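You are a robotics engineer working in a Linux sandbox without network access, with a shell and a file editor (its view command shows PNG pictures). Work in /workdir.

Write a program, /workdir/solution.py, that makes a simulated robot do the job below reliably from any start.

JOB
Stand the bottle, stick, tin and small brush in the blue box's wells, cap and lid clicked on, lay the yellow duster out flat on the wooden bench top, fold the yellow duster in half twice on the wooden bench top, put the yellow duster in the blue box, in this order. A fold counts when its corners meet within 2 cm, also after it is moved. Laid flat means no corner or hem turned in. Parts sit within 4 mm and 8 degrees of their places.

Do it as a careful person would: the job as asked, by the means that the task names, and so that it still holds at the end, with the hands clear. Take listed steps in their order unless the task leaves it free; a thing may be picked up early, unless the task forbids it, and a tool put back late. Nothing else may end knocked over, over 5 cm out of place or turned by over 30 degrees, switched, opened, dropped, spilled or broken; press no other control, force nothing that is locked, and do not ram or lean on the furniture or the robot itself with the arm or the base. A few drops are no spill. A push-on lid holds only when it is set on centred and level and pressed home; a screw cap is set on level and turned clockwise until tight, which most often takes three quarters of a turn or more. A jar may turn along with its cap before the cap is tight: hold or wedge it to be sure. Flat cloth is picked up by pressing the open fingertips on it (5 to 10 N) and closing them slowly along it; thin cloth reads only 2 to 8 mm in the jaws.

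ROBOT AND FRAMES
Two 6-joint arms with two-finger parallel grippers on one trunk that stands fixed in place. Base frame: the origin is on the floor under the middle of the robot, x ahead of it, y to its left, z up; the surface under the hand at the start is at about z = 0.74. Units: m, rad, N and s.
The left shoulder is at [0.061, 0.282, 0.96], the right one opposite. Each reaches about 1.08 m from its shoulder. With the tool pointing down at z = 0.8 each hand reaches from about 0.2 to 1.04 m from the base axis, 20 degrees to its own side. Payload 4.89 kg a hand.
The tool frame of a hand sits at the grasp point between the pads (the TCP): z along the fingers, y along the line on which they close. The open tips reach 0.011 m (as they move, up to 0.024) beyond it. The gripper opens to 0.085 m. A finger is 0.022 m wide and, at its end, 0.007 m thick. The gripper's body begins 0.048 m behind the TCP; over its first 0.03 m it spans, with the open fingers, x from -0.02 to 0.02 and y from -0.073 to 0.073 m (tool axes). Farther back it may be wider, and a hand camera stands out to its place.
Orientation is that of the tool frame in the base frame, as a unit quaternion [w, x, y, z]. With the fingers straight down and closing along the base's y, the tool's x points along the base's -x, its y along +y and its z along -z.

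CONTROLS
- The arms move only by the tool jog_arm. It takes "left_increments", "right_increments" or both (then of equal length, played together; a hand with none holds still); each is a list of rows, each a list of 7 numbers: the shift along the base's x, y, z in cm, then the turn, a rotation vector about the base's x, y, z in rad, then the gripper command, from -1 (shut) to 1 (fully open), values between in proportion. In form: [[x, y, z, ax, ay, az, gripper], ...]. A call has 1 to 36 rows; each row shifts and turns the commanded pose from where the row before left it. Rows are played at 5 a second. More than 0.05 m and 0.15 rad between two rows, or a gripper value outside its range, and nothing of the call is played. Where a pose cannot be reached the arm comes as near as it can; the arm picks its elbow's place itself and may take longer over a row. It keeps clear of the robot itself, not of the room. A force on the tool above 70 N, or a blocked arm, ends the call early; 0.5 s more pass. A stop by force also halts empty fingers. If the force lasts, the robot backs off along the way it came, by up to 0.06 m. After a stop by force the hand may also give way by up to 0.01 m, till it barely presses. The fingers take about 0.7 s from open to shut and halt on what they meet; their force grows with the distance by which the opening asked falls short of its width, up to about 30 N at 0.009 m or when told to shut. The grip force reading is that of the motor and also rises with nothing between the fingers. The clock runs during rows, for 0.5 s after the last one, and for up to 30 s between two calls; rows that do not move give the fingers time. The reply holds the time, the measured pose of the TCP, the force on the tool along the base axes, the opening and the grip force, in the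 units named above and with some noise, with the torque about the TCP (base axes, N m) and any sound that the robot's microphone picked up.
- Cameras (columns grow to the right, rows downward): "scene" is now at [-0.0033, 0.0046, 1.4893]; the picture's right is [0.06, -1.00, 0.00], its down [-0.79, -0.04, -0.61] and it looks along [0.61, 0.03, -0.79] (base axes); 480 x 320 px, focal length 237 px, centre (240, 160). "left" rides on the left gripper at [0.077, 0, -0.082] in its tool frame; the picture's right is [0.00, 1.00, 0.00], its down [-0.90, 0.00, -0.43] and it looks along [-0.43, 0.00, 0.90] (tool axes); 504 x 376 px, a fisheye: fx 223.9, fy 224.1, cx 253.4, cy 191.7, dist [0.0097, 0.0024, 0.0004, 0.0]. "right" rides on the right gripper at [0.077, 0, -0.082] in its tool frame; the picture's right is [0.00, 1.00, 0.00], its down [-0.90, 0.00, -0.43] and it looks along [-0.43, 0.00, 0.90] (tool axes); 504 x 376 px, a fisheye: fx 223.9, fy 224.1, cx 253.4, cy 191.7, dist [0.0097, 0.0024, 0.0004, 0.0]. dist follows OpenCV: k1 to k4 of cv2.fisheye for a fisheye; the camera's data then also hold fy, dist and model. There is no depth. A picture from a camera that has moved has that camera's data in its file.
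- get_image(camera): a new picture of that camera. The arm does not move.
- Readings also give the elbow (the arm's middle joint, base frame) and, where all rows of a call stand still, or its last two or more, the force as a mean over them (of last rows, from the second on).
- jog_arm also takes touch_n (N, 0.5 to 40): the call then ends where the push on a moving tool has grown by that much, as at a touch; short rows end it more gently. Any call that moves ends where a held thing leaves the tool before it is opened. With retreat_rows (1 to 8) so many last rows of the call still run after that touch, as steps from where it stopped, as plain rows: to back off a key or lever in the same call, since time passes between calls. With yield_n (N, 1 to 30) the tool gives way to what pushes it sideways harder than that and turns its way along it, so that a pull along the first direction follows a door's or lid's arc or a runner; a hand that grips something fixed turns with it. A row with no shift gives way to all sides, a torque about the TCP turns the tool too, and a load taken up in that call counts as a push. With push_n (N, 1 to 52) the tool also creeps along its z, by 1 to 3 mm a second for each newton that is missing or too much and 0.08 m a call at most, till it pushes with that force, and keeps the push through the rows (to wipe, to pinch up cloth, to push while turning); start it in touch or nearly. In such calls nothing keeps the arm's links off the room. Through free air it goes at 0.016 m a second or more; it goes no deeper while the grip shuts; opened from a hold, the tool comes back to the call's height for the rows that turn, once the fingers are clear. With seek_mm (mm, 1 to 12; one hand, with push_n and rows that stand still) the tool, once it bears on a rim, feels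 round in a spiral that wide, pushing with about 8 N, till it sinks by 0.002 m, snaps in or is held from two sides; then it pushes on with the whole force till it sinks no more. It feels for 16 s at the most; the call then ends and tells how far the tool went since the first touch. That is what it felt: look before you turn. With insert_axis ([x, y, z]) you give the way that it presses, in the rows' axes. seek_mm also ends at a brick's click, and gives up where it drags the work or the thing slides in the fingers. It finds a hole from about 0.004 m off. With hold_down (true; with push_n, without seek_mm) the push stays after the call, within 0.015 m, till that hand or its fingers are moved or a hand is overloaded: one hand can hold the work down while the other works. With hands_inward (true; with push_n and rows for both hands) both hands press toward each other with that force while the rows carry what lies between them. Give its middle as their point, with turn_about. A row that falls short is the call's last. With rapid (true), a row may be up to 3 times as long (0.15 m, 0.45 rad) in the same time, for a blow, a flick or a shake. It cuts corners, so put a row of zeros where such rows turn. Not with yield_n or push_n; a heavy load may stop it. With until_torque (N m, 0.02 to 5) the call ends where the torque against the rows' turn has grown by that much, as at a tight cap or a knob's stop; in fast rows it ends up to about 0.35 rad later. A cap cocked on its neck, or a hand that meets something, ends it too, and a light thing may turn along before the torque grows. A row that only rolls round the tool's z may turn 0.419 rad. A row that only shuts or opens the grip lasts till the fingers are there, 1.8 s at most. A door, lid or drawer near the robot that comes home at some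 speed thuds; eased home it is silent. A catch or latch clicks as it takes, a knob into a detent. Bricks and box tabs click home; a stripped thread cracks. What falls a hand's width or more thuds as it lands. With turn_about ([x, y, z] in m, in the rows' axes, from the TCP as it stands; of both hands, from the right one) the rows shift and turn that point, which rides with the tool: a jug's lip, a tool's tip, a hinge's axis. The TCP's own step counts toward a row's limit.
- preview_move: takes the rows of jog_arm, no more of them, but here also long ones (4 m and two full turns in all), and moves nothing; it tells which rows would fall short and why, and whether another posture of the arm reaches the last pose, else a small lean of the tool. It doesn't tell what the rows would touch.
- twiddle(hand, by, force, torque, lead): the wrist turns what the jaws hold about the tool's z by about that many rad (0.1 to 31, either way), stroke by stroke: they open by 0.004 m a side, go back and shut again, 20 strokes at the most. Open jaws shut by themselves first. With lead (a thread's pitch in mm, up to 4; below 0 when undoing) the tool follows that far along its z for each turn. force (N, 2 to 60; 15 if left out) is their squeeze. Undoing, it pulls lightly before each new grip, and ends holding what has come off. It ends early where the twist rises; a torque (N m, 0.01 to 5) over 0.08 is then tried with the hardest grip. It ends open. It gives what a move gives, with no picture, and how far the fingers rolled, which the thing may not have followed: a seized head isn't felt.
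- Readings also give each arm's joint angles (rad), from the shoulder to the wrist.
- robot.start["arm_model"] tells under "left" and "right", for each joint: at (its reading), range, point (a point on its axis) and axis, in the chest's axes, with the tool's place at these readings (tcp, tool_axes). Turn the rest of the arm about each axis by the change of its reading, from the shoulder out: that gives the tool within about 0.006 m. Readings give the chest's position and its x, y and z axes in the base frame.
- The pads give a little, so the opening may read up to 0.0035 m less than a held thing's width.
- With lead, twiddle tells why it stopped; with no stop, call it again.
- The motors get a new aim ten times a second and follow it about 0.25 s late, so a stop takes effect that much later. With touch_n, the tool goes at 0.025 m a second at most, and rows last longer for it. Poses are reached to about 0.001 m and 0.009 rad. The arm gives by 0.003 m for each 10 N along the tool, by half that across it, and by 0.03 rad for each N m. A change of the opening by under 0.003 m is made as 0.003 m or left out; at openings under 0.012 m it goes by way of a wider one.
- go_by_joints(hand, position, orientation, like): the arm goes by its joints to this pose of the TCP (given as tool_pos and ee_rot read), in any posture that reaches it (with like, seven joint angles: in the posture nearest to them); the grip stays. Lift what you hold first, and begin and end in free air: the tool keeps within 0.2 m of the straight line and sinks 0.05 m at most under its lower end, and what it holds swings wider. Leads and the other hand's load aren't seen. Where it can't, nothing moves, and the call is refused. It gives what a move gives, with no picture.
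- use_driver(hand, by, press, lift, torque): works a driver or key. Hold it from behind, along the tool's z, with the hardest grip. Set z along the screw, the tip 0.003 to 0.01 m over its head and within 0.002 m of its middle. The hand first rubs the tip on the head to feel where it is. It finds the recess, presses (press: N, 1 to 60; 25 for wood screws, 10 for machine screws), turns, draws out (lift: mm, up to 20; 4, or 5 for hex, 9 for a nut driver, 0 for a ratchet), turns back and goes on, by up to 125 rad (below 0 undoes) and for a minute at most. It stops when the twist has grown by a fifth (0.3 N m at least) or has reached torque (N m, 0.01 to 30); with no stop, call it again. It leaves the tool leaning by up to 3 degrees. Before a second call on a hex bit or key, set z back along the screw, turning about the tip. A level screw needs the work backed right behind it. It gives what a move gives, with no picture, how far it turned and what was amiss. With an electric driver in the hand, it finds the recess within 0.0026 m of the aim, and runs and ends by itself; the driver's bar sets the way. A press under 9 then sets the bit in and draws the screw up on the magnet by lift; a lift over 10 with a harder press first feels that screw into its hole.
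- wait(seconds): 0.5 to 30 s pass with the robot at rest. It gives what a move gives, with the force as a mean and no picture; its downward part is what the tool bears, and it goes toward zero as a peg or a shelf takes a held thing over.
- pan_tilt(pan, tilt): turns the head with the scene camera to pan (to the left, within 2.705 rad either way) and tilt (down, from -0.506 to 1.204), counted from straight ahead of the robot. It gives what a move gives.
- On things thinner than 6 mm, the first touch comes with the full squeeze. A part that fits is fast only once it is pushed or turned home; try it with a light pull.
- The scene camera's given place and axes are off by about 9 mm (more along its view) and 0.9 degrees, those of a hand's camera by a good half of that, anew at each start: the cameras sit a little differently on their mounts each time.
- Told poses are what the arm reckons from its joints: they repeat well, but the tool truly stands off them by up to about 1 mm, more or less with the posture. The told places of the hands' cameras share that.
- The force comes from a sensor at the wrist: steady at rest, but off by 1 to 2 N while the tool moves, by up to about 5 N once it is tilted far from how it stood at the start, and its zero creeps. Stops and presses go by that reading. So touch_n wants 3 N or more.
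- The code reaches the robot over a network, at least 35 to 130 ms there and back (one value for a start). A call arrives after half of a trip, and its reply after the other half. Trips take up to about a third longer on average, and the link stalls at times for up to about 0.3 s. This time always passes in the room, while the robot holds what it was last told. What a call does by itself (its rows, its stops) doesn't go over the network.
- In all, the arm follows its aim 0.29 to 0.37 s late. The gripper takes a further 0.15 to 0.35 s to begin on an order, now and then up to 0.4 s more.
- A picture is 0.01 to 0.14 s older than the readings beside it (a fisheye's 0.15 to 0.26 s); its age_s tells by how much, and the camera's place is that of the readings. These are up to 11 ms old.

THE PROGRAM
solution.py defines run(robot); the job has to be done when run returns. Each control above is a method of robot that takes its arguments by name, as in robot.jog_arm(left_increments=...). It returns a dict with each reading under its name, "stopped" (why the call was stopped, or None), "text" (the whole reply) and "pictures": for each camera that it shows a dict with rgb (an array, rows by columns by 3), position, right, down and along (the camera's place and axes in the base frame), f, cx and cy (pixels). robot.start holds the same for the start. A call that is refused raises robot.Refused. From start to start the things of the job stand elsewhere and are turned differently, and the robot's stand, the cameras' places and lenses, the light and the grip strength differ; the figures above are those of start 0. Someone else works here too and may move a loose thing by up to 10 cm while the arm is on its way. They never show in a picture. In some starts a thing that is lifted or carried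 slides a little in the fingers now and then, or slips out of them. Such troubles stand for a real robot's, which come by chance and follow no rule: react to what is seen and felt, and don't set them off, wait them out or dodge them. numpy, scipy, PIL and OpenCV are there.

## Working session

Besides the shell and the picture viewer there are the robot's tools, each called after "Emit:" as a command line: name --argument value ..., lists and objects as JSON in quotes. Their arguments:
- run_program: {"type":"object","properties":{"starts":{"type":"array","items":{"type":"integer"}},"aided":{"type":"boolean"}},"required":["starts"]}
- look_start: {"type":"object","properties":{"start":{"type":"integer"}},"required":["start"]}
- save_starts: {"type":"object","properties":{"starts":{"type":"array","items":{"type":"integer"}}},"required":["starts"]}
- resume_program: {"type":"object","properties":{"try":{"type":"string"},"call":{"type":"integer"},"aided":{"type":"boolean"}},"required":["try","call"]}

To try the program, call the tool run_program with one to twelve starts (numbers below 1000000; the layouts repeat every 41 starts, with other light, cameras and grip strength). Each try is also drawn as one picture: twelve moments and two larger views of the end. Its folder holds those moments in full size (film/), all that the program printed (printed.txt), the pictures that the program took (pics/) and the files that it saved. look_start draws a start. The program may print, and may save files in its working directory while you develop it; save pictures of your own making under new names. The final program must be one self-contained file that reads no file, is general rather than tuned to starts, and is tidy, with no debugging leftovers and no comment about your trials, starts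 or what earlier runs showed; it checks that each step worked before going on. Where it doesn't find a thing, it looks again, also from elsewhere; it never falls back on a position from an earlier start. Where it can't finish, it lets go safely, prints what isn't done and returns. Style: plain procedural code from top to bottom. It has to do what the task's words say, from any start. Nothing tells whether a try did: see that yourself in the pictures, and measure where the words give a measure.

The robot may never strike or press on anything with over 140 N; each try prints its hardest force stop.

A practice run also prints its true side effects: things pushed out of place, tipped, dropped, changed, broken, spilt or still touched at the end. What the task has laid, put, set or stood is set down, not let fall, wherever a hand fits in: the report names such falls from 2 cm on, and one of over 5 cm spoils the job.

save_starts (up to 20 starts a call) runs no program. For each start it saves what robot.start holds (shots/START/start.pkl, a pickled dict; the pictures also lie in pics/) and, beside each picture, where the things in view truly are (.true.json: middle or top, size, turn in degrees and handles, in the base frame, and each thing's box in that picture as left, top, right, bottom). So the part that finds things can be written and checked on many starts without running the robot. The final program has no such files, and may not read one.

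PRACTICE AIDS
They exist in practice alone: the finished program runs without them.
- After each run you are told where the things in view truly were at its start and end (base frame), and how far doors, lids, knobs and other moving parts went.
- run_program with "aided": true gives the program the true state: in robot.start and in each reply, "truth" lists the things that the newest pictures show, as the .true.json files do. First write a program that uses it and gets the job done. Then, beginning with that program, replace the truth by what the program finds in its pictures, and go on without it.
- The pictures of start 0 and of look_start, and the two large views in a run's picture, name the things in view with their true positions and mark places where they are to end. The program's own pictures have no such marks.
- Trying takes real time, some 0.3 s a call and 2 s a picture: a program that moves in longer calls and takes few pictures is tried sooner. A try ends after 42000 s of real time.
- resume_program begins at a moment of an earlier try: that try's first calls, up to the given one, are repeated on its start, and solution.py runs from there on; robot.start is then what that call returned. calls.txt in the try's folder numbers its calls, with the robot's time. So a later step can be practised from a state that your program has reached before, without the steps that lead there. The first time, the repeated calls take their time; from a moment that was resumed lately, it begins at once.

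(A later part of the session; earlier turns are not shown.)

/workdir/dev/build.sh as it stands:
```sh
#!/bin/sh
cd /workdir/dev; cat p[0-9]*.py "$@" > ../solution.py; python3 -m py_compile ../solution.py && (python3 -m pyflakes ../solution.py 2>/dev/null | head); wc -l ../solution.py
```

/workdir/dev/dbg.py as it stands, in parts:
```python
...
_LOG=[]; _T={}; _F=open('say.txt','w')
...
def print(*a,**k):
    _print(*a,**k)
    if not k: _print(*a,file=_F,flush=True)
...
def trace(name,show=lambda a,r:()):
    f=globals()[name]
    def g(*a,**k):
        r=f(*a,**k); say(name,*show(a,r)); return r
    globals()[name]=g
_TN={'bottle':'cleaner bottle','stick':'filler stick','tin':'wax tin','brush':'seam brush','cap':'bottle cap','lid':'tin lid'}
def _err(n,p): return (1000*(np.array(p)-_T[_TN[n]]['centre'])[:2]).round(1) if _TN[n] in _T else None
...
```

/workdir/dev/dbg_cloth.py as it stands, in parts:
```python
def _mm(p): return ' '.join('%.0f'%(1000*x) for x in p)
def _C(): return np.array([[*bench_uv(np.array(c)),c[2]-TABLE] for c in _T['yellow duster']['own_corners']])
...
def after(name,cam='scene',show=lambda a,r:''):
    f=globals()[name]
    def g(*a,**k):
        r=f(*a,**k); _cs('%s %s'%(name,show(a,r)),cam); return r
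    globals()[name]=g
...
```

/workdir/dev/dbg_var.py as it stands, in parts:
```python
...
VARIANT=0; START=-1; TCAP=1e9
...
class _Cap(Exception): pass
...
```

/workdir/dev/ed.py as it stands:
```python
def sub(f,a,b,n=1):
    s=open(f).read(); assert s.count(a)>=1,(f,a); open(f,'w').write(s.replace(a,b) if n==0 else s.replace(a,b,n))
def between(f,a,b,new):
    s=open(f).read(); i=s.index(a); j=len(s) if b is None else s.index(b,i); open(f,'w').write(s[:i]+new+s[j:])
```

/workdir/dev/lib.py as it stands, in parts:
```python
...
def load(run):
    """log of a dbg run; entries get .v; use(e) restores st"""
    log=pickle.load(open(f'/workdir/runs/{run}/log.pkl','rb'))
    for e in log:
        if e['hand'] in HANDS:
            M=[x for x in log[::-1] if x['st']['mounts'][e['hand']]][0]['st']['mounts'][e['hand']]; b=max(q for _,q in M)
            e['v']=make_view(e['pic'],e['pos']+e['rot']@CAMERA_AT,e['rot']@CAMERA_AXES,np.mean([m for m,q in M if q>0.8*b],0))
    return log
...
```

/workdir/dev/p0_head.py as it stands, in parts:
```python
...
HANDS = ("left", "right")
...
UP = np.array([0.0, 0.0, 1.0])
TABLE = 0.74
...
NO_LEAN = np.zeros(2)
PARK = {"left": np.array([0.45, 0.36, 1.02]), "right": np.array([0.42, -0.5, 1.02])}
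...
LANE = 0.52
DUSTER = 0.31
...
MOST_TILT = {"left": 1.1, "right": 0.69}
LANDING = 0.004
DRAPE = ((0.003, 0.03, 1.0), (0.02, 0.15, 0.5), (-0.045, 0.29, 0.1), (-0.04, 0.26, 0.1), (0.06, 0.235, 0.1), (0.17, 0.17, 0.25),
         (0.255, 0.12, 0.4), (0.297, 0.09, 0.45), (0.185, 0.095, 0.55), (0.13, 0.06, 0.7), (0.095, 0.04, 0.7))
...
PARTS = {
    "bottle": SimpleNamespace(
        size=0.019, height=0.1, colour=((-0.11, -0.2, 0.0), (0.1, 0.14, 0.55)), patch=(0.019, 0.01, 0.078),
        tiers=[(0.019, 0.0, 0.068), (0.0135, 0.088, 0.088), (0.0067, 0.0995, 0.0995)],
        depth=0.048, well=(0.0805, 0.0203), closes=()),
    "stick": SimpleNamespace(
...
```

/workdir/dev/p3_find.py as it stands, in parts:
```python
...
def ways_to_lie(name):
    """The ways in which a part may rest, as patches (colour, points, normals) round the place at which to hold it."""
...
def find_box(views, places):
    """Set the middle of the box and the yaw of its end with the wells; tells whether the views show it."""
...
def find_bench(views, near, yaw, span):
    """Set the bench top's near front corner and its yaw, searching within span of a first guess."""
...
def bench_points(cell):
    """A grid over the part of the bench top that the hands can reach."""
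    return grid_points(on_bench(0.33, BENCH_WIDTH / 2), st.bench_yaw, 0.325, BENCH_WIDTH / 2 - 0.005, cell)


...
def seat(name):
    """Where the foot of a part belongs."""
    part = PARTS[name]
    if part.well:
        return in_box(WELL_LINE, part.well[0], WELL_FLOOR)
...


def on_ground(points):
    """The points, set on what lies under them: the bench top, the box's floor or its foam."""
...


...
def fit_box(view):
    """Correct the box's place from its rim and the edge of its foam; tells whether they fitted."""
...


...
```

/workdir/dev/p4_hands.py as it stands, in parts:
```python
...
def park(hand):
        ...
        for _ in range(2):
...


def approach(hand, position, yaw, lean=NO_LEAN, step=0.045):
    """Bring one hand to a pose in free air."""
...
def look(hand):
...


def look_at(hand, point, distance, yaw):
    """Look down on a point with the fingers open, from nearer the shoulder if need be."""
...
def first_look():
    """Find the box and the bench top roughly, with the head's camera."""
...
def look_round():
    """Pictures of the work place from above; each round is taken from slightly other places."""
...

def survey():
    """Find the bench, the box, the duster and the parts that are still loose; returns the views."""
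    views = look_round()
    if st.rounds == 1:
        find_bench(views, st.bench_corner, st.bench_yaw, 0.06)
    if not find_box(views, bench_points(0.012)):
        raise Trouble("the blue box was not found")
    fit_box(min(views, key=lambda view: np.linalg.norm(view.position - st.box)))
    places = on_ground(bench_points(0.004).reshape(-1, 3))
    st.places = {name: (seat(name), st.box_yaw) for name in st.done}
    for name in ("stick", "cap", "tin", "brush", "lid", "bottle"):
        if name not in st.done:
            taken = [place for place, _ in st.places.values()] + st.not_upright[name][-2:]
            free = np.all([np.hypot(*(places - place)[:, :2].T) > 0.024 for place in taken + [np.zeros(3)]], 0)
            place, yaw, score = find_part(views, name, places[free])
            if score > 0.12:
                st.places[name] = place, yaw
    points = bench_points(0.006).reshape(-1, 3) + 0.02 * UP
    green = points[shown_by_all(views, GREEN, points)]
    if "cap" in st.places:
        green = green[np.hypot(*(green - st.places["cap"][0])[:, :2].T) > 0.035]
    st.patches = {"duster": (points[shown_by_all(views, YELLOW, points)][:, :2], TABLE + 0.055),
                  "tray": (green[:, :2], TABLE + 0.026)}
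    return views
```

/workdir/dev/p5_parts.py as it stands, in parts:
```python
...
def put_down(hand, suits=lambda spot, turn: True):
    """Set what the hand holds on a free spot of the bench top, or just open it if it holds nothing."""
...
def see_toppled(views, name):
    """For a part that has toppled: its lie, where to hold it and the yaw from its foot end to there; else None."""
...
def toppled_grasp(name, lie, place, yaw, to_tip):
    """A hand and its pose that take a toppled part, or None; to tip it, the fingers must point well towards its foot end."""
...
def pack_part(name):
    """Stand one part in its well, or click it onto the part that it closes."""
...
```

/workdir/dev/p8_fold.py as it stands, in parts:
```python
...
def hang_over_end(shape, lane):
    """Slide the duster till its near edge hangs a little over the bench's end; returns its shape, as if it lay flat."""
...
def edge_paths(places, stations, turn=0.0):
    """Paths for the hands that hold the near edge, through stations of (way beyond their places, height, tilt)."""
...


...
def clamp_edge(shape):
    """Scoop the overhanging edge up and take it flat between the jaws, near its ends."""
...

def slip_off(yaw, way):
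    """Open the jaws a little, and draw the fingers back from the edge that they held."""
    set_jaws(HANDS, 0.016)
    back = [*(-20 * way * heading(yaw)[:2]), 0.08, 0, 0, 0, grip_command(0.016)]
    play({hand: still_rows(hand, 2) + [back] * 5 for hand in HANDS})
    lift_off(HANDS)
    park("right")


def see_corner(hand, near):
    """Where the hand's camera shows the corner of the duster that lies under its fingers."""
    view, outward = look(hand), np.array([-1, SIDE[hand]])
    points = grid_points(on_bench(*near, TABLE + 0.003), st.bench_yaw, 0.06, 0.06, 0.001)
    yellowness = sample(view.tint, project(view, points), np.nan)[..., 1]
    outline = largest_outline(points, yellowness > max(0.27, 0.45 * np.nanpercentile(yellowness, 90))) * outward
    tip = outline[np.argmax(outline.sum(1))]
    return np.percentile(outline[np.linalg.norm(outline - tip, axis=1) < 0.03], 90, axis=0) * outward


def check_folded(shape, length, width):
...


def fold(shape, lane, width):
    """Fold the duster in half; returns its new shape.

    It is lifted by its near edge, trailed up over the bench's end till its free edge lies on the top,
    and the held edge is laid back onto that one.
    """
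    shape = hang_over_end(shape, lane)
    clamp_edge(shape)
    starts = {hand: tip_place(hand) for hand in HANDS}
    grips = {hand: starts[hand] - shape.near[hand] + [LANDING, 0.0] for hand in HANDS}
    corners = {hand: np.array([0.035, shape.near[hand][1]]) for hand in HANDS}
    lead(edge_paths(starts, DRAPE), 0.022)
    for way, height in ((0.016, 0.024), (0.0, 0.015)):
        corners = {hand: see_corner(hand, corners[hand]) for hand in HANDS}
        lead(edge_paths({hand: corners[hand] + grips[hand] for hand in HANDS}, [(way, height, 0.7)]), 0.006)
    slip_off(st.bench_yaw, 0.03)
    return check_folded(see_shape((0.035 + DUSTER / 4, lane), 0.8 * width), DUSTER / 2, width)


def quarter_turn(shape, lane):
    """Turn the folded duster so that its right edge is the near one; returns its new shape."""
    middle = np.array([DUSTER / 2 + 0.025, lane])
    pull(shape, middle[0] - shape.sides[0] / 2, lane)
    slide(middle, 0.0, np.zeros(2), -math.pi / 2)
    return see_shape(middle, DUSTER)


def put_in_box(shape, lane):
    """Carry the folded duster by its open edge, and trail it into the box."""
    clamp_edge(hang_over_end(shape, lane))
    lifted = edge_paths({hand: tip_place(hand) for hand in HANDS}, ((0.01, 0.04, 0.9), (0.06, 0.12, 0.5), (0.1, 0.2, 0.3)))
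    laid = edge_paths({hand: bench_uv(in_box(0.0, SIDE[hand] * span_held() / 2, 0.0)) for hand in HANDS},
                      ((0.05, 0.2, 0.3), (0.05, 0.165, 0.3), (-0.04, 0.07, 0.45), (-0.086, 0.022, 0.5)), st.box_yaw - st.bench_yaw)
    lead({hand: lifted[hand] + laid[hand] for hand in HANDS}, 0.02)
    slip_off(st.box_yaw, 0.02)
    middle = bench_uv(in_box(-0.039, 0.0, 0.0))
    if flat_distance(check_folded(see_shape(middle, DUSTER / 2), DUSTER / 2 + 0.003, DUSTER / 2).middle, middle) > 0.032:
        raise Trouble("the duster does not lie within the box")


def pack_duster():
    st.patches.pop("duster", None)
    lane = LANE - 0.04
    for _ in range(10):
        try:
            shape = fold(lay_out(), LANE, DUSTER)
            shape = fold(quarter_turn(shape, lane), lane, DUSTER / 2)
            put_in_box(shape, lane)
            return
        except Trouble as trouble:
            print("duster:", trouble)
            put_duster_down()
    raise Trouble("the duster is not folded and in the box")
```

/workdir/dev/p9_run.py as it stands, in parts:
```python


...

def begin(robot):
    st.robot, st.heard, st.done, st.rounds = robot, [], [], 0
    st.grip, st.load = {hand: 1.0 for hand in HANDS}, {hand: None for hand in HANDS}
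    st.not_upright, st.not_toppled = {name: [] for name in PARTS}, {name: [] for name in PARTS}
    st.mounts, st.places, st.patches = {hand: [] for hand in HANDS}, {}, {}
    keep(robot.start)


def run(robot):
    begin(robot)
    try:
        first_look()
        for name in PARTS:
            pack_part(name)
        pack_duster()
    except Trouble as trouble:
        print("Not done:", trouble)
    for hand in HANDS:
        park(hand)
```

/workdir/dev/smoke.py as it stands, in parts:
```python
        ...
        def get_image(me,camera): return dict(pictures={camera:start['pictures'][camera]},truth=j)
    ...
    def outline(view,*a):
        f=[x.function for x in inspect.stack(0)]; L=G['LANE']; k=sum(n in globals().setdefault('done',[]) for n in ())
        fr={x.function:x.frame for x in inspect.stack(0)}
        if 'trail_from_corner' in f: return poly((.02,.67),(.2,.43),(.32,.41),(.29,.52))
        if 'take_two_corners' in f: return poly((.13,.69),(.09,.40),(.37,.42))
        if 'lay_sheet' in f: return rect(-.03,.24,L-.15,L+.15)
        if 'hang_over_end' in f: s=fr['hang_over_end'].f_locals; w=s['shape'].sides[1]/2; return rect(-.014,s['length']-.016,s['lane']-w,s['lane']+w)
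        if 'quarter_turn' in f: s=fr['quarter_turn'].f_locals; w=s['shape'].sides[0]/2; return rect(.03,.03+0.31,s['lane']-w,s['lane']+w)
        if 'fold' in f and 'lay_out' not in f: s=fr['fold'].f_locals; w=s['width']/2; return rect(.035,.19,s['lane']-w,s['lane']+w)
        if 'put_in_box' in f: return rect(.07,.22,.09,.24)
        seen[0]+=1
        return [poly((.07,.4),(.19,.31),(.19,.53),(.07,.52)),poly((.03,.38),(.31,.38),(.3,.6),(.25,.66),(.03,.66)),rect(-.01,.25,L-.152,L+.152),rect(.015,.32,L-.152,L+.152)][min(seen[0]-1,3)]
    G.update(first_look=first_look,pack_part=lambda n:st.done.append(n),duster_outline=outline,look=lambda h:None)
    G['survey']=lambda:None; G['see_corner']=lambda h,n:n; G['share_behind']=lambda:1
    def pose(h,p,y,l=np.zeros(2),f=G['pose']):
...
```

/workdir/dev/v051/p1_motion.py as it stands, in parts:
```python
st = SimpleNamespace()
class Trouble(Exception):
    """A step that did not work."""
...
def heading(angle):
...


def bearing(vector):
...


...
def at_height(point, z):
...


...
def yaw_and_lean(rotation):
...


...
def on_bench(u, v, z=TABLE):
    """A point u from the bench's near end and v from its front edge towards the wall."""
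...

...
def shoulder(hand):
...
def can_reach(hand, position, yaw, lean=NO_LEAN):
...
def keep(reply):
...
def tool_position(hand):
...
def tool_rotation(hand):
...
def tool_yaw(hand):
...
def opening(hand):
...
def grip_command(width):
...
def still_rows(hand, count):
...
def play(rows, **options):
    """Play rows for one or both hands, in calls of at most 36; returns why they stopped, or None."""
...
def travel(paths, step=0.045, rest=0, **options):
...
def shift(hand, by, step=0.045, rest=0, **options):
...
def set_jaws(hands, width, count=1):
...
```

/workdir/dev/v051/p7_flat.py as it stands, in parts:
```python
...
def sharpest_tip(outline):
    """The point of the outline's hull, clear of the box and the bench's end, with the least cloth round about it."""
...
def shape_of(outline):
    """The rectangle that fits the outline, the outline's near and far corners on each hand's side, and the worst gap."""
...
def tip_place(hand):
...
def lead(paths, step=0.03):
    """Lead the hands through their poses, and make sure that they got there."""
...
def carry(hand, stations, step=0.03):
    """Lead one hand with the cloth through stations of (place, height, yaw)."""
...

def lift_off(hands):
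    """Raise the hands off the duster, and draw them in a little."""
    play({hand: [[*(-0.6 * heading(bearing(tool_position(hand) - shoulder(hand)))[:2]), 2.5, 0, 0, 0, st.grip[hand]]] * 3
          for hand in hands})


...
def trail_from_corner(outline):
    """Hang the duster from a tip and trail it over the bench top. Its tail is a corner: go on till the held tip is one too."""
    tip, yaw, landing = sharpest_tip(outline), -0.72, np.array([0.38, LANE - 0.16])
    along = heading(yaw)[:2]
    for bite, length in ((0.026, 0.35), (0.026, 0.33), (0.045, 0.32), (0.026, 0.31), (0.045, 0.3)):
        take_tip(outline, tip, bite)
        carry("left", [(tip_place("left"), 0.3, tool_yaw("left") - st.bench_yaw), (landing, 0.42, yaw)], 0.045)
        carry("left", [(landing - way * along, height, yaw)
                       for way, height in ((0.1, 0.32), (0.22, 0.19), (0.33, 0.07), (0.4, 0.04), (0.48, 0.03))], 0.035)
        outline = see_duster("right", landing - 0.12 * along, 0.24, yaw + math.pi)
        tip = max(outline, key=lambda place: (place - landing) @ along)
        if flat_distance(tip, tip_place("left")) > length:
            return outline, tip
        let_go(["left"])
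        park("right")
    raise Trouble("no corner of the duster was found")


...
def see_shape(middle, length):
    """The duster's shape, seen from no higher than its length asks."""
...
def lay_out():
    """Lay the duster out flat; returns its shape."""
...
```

```bash
cd /workdir/dev; cat > /tmp/e.py <<'E'
from ed import *
sub('p0_head.py','LANDING = 0.004\n','LANDING = ({"left": (-0.001, -0.001), "right": (0.003, -0.001)}, {"left": (0.0045, 0.0), "right": (0.0045, 0.0)})\n')
sub('p0_head.py','SCOOP = ','DRAPE_AGAIN = ((0.05, 0.2, 0.4), (0.0, 0.32, 0.1), (-0.045, 0.32, 0.1)) + DRAPE[3:]\nINTO_BOX = ((0.062, 0.2, 0.3), (0.062, 0.16, 0.3), (-0.01, 0.085, 0.45), (-0.07, 0.035, 0.6), (-0.098, 0.019, 0.62))\nSCOOP = ')
between('p8_fold.py','def slip_off','def see_corner','''def slip_off(yaw, way, rise):
    """Open the jaws a little, and draw the fingers back and up from the edge that they held."""
    set_jaws(HANDS, 0.016)
    back = [*(-20 * way * heading(yaw)[:2]), 20 * rise, 0, 0, 0, grip_command(0.016)]
    play({hand: still_rows(hand, 2) + [back] * 5 for hand in HANDS})
    lift_off(HANDS)
    park("right")


''')
between('p8_fold.py','def fold(','def quarter_turn','''def drape(shape, starts):
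    """Trail the held duster up over the bench's end and turn back over it; returns the corners of its free edge."""
    for stations in (DRAPE, DRAPE_AGAIN, DRAPE_AGAIN):
        lead(edge_paths(starts, stations), 0.022)
        corners = {hand: see_corner(hand, (0.035, shape.near[hand][1])) for hand in HANDS}
        skew, pleat = corners["left"] - corners["right"] - shape.near["left"] + shape.near["right"]
        if abs(skew) < 0.02 and abs(pleat) < 0.014:
            break
    return corners


def fold(shape, lane, layers):
    """Fold the duster in half, by laying its near edge on the free one; returns its new shape."""
    shape = hang_over_end(shape, lane)
    clamp_edge(shape)
    st.folded, starts = True, {hand: tip_place(hand) for hand in HANDS}
    corners = drape(shape, starts)
    for way, height in ((0.016, 0.024), (0.0, 0.015)):
        if not way:
            corners = {hand: see_corner(hand, corners[hand]) for hand in HANDS}
        moves = {hand: corners[hand] - shape.near[hand] + LANDING[layers - 1][hand] for hand in HANDS}
        aside = np.mean([moves[hand][1] for hand in (HANDS if layers == 1 else ["left"])])
        lead(edge_paths({hand: starts[hand] + [moves[hand][0], aside] for hand in HANDS}, [(way, height, 0.7)]), 0.006)
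    slip_off(st.bench_yaw, 0.03, 0.004)
    width = DUSTER / layers
    return check_folded(see_shape((0.035 + DUSTER / 4, lane), 0.8 * width), DUSTER / 2, width)


''')
sub('p8_fold.py','''    clamp_edge(hang_over_end(shape, lane))
''','''    locate_box([look_at("left", st.box, 0.26, st.bench_yaw)])
    clamp_edge(hang_over_end(shape, lane))
''')
sub('p8_fold.py','((0.05, 0.2, 0.3), (0.05, 0.165, 0.3), (-0.04, 0.07, 0.45), (-0.086, 0.022, 0.5)), st.box_yaw','INTO_BOX, st.box_yaw')
sub('p8_fold.py','slip_off(st.box_yaw, 0.02)','slip_off(st.box_yaw, 0.02, 0.01)')
sub('p8_fold.py','fold(lay_out(), LANE, DUSTER)','fold(lay_out(), LANE, 1)')
sub('p8_fold.py','lane, DUSTER / 2)\n            put_in','lane, 2)\n            put_in')
between('p4_hands.py','def survey','    for name in ("stick"','''def locate_box(views):
    if not find_box(views, bench_points(0.012)):
        raise Trouble("the blue box was not found")
    fit_box(min(views, key=lambda view: np.linalg.norm(view.position - st.box)))
    st.places = {name: (seat(name), st.box_yaw) for name in st.done}


def survey():
    """Find the bench, the box, the duster and the parts that are still loose; returns the views."""
    views = look_round()
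    if st.rounds == 1:
        find_bench(views, st.bench_corner, st.bench_yaw, 0.06)
    locate_box(views)
    places = on_ground(bench_points(0.004).reshape(-1, 3))
''')
sub('p7_flat.py','''    tip, yaw, landing = sharpest_tip(outline), -0.72, np.array([0.38, LANE - 0.16])
    along = heading(yaw)[:2]
    for bite, length in ((0.026, 0.35), (0.026, 0.33)''','''    yaw, landing = -0.72, np.array([0.38, LANE - 0.16])
    tip, first_bite = (shape_of(outline).near["left"], 0.058) if st.folded else (sharpest_tip(outline), 0.026)
    along, st.folded = heading(yaw)[:2], False
    for bite, length in ((first_bite, 0.34), (0.026, 0.33)''')
sub('p7_flat.py','''def lift_off(hands):
    """Raise the hands off the duster, and draw them in a little."""
    play({hand: [[*(-0.6 * heading(bearing(tool_position(hand) - shoulder(hand)))[:2]), 2.5, 0, 0, 0, st.grip[hand]]] * 3
          for hand in hands})
''','''def lift_off(hands):
    """Raise the hands off the duster, and then draw them in a little."""
    play({hand: [[*(-inward * heading(bearing(tool_position(hand) - shoulder(hand)))[:2]), rise, 0, 0, 0, st.grip[hand]]
                 for inward, rise in ((0.0, 1.0), (0.0, 1.0), (0.9, 2.5), (0.9, 3.0))] for hand in hands})
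''')
between('p9_run.py','def begin',None,'''def begin(robot):
    st.robot, st.heard, st.done, st.rounds, st.folded = robot, [], [], 0, False
    st.grip, st.load = {hand: 1.0 for hand in HANDS}, {hand: None for hand in HANDS}
    st.not_upright, st.not_toppled = {name: [] for name in PARTS}, {name: [] for name in PARTS}
    st.mounts, st.places, st.patches = {hand: [] for hand in HANDS}, {}, {}
    keep(robot.start)


def clear_away(hand):
    """Set down what the hand still holds, right where it is, and take the hand out of the way."""
    if st.grip[hand] == -1 and opening(hand) > 0.0005:
        play({hand: [[0, 0, -0.4, 0, 0, 0, -1.0]] * 100}, touch_n=5)
        set_jaws([hand], opening(hand) + 0.02)
        shift(hand, 0.1 * UP, 0.02)
    st.load[hand] = None
    travel({hand: [(at_height(tool_position(hand), max(tool_position(hand)[2], 0.95)), *yaw_and_lean(tool_rotation(hand))),
                   (PARK[hand], 0.0, NO_LEAN)]})


def run(robot):
    begin(robot)
    try:
        first_look()
        for name in PARTS:
            pack_part(name)
        pack_duster()
    except Trouble as trouble:
        print("Stopped, because", trouble)
        print("Not in the box:", ", ".join([name for name in PARTS if name not in st.done] + ["folded duster"]))
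    for hand in HANDS:
        try:
            clear_away(hand)
        except Trouble as trouble:
            print("The %s hand is not clear:" % hand, trouble)
''')
E
PYTHONPATH=. python3 /tmp/e.py; grep -n "trail_from_corner" -A8 p7_flat.py | head -24
```

```text
177:def trail_from_corner(outline):
178-    """Hang the duster from a tip and trail it over the bench top. Its tail is a corner: go on till the held tip is one too."""
179-    yaw, landing = -0.72, np.array([0.38, LANE - 0.16])
180-    tip, first_bite = (shape_of(outline).near["left"], 0.058) if st.folded else (sharpest_tip(outline), 0.026)
181-    along, st.folded = heading(yaw)[:2], False
182-    for bite, length in ((first_bite, 0.34), (0.026, 0.33), (0.045, 0.32), (0.026, 0.31), (0.045, 0.3)):
183-        take_tip(outline, tip, bite)
184-        carry("left", [(tip_place("left"), 0.3, tool_yaw("left") - st.bench_yaw), (landing, 0.42, yaw)], 0.045)
185-        carry("left", [(landing - way * along, height, yaw)
--
198:    outline, tail = trail_from_corner(outline)
199-    aside = plane_axes(bearing(tip_place("left") - tail))[1]
200-    hem = max(outline_ring(outline, tail, 0.1), key=lambda place: abs((place - tail) @ aside) - 0.2 * place[1])
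201-    take_hem("right", outline, tail, hem, 0.1)
202-    across, start, yaw = heading(math.pi / 4)[:2], np.array([0.03, LANE - 0.17]), 3 * math.pi / 4
203-    span = lift_and_stretch(start + 0.03 * across, 0.28, yaw)
204-    carry_between(span, [(start + way * across, height, yaw) for way, height in
205-                         ((0.0, 0.25), (0.07, 0.17), (0.16, 0.08), (0.22, 0.04), (0.31, 0.03))], 0.025)
206-    let_go(["right"])
```

```bash
cd /workdir/dev; cat > /tmp/e.py <<'E'
from ed import *
sub('p7_flat.py','((first_bite, 0.34), (0.026','((first_bite, 0.35), (0.026')
sub('p7_flat.py','''        carry("left", [(tip_place("left"), 0.3, tool_yaw("left") - st.bench_yaw), (landing, 0.42, yaw)], 0.045)
''','''        held, turn = tip_place("left"), tool_yaw("left") - st.bench_yaw
        carry("left", [(held, 0.27, turn), (np.maximum(held, [0.0, 0.4]), 0.31, turn), (landing, 0.42, yaw)], 0.045)
''')
E
PYTHONPATH=. python3 /tmp/e.py
cat > dbg_top.py <<'E'
_pp=pack_part; _tu=tip_up
def _tilt(name): st.robot.get_image(camera='scene'); return _T[_TN[name]].get('tilt')
def pack_part(name):
    V=_VAR.get(START,'').split()
    if name in V or name+'2' in V:
        if not st.rounds: survey()
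        place,yaw=st.places[name]; lie=ways_to_lie(name)[0]
        try:
            ys=[yaw+math.pi/2,yaw-math.pi/2] if name=='brush' else np.random.default_rng(START).permutation(12)*0.52
            for y in ys:
                if toppled_grasp(name,lie,place,y,True): _tu(name,lie,place,y); break
            if name+'2' in V:
                l=see_toppled(survey(),name)
                if l: _tu(name,l[0],l[1],l[2]+math.pi)
        except Trouble as t: print('dev',t); [put_down(h) for h in HANDS]
        [park(h) for h in HANDS]; print('toppled',name,_tilt(name)); st.places.pop(name,None)
    try: _pp(name)
    except Trouble as t: print('FAILED',t)
trace('see_toppled',lambda a,r:(a[1],r and (_mm([r[0].grip,r[0].width,r[0].height]),_err(a[1],r[1]),round(math.degrees(r[2]))),_T[_TN[a[1]]]['yaw'],_T[_TN[a[1]]]['tilt']))
trace('best_lie',lambda a,r:(r[0],r[1].upright,_mm([r[1].grip,r[1].width,r[1].height])))
def tip_up(name,*a):
    _tu(name,*a); print('tipped',name,_tilt(name))
def pack_duster(): pass
E
cat > dbg_close.py <<'E'
def _close(corner,yaw,tag,up=0.0):
    st.grip["left"]=1.0
    for lean,h,ahead in ((0,0.035,0.03),(0.7,0.045,0.02)):
        p=on_bench(*(corner+ahead*heading(yaw)[:2]),TABLE+h+up); y=st.bench_yaw+yaw; l=lean*heading(y)[:2]
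        if can_reach("left",p,y,l):
            approach("left",p+0.03*UP,y,l); approach("left",p,y,l); look("left"); _LOG[-1]['tag']='close %s %.1f'%(tag,lean); _LOG[-1]['corner']=corner
    shift("left",0.1*UP)
_hg=hang_over_end
def hang_over_end(shape,lane):
    shape=_hg(shape,lane)
    if shape.sides[1]<0.2:
        _close(shape.near["left"],-0.7,'near%d'%(1+(shape.sides[0]<0.2)))
        if shape.sides[0]>0.2: _close(shape.far["left"],-1.9,'far1')
    return shape
_ck2=check_folded; _REDO=[]
def check_folded(shape,length,width):
    box=_C()[:,1].max()<0.3
    if box: _close(shape.near["left"],-0.7,'box',0.03)
    r=_ck2(shape,length,width)
    if box and VARIANT==1: _REDO.append(1); raise Trouble('forced redo at %.0f'%st.reply['time_s'])
    return r
_lo=lay_out
def lay_out():
    r=_lo()
    if _REDO: print('flat again at %.0f'%st.reply['time_s']); raise _Cap()
    return r
after('drape',None,lambda a,r:'')
E
cat > dbg_v.py <<'E'
TCAP=1100; _VAR={1:'bottle tin cap',2:'stick brush cap2',3:'bottle brush2',4:'stick tin2 cap',5:'tin brush cap',9:'bottle stick cap2',10:'brush2 cap',18:'bottle tin2',20:'stick brush cap',22:'tin cap2',24:'bottle stick brush',27:'tin brush2 cap'}
E
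./build.sh; python3 smoke.py 0 39; ./build.sh dbg.py dbg_cloth.py dbg_var.py dbg_v.py dbg_top.py
```

```text
1799 ../solution.py
  lean added left [-0.028  0.686  0.193] 0.05
1915 ../solution.pyTraceback (most recent call last):
  File "/workdir/dev/smoke.py", line 56, in <module>
    r=Robot(); G['run'](r); print(s,'ok, time',round(r.r['time_s']))
               ~~~~~~~~^^^
  File "solution.py", line 1791, in run
    pack_duster()
    ~~~~~~~~~~~^^
  File "solution.py", line 1754, in pack_duster
    shape = fold(lay_out(), LANE, 1)
  File "solution.py", line 1715, in fold
    corners = drape(shape, starts)
  File "solution.py", line 1704, in drape
    skew, pleat = corners["left"] - corners["right"] - shape.near["left"] + shape.near["right"]
                  ~~~~~~~~~~~~~~~~^~~~~~~~~~~~~~~~~~
TypeError: unsupported operand type(s) for -: 'tuple' and 'tuple'
```

```bash
cd /workdir/dev; sed -i "s/G\['see_corner'\]=lambda h,n:n;/G['see_corner']=lambda h,n:np.array(n); G['locate_box']=lambda v:None;/; s/w=s\['width'\]\/2; return rect(.035/w=s['width']\/2; return rect(.035/" smoke.py; ./build.sh; python3 smoke.py 0 39 4; ./build.sh dbg.py dbg_cloth.py dbg_var.py dbg_v.py dbg_top.py
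```

```text
1799 ../solution.py
  lean added left [-0.028  0.686  0.193] 0.05
0 ok, time 310
  lean added left [-0.028  0.686  0.193] 0.05
39 ok, time 311
  lean added left [-0.028  0.686  0.193] 0.05
4 ok, time 308
1915 ../solution.py
```

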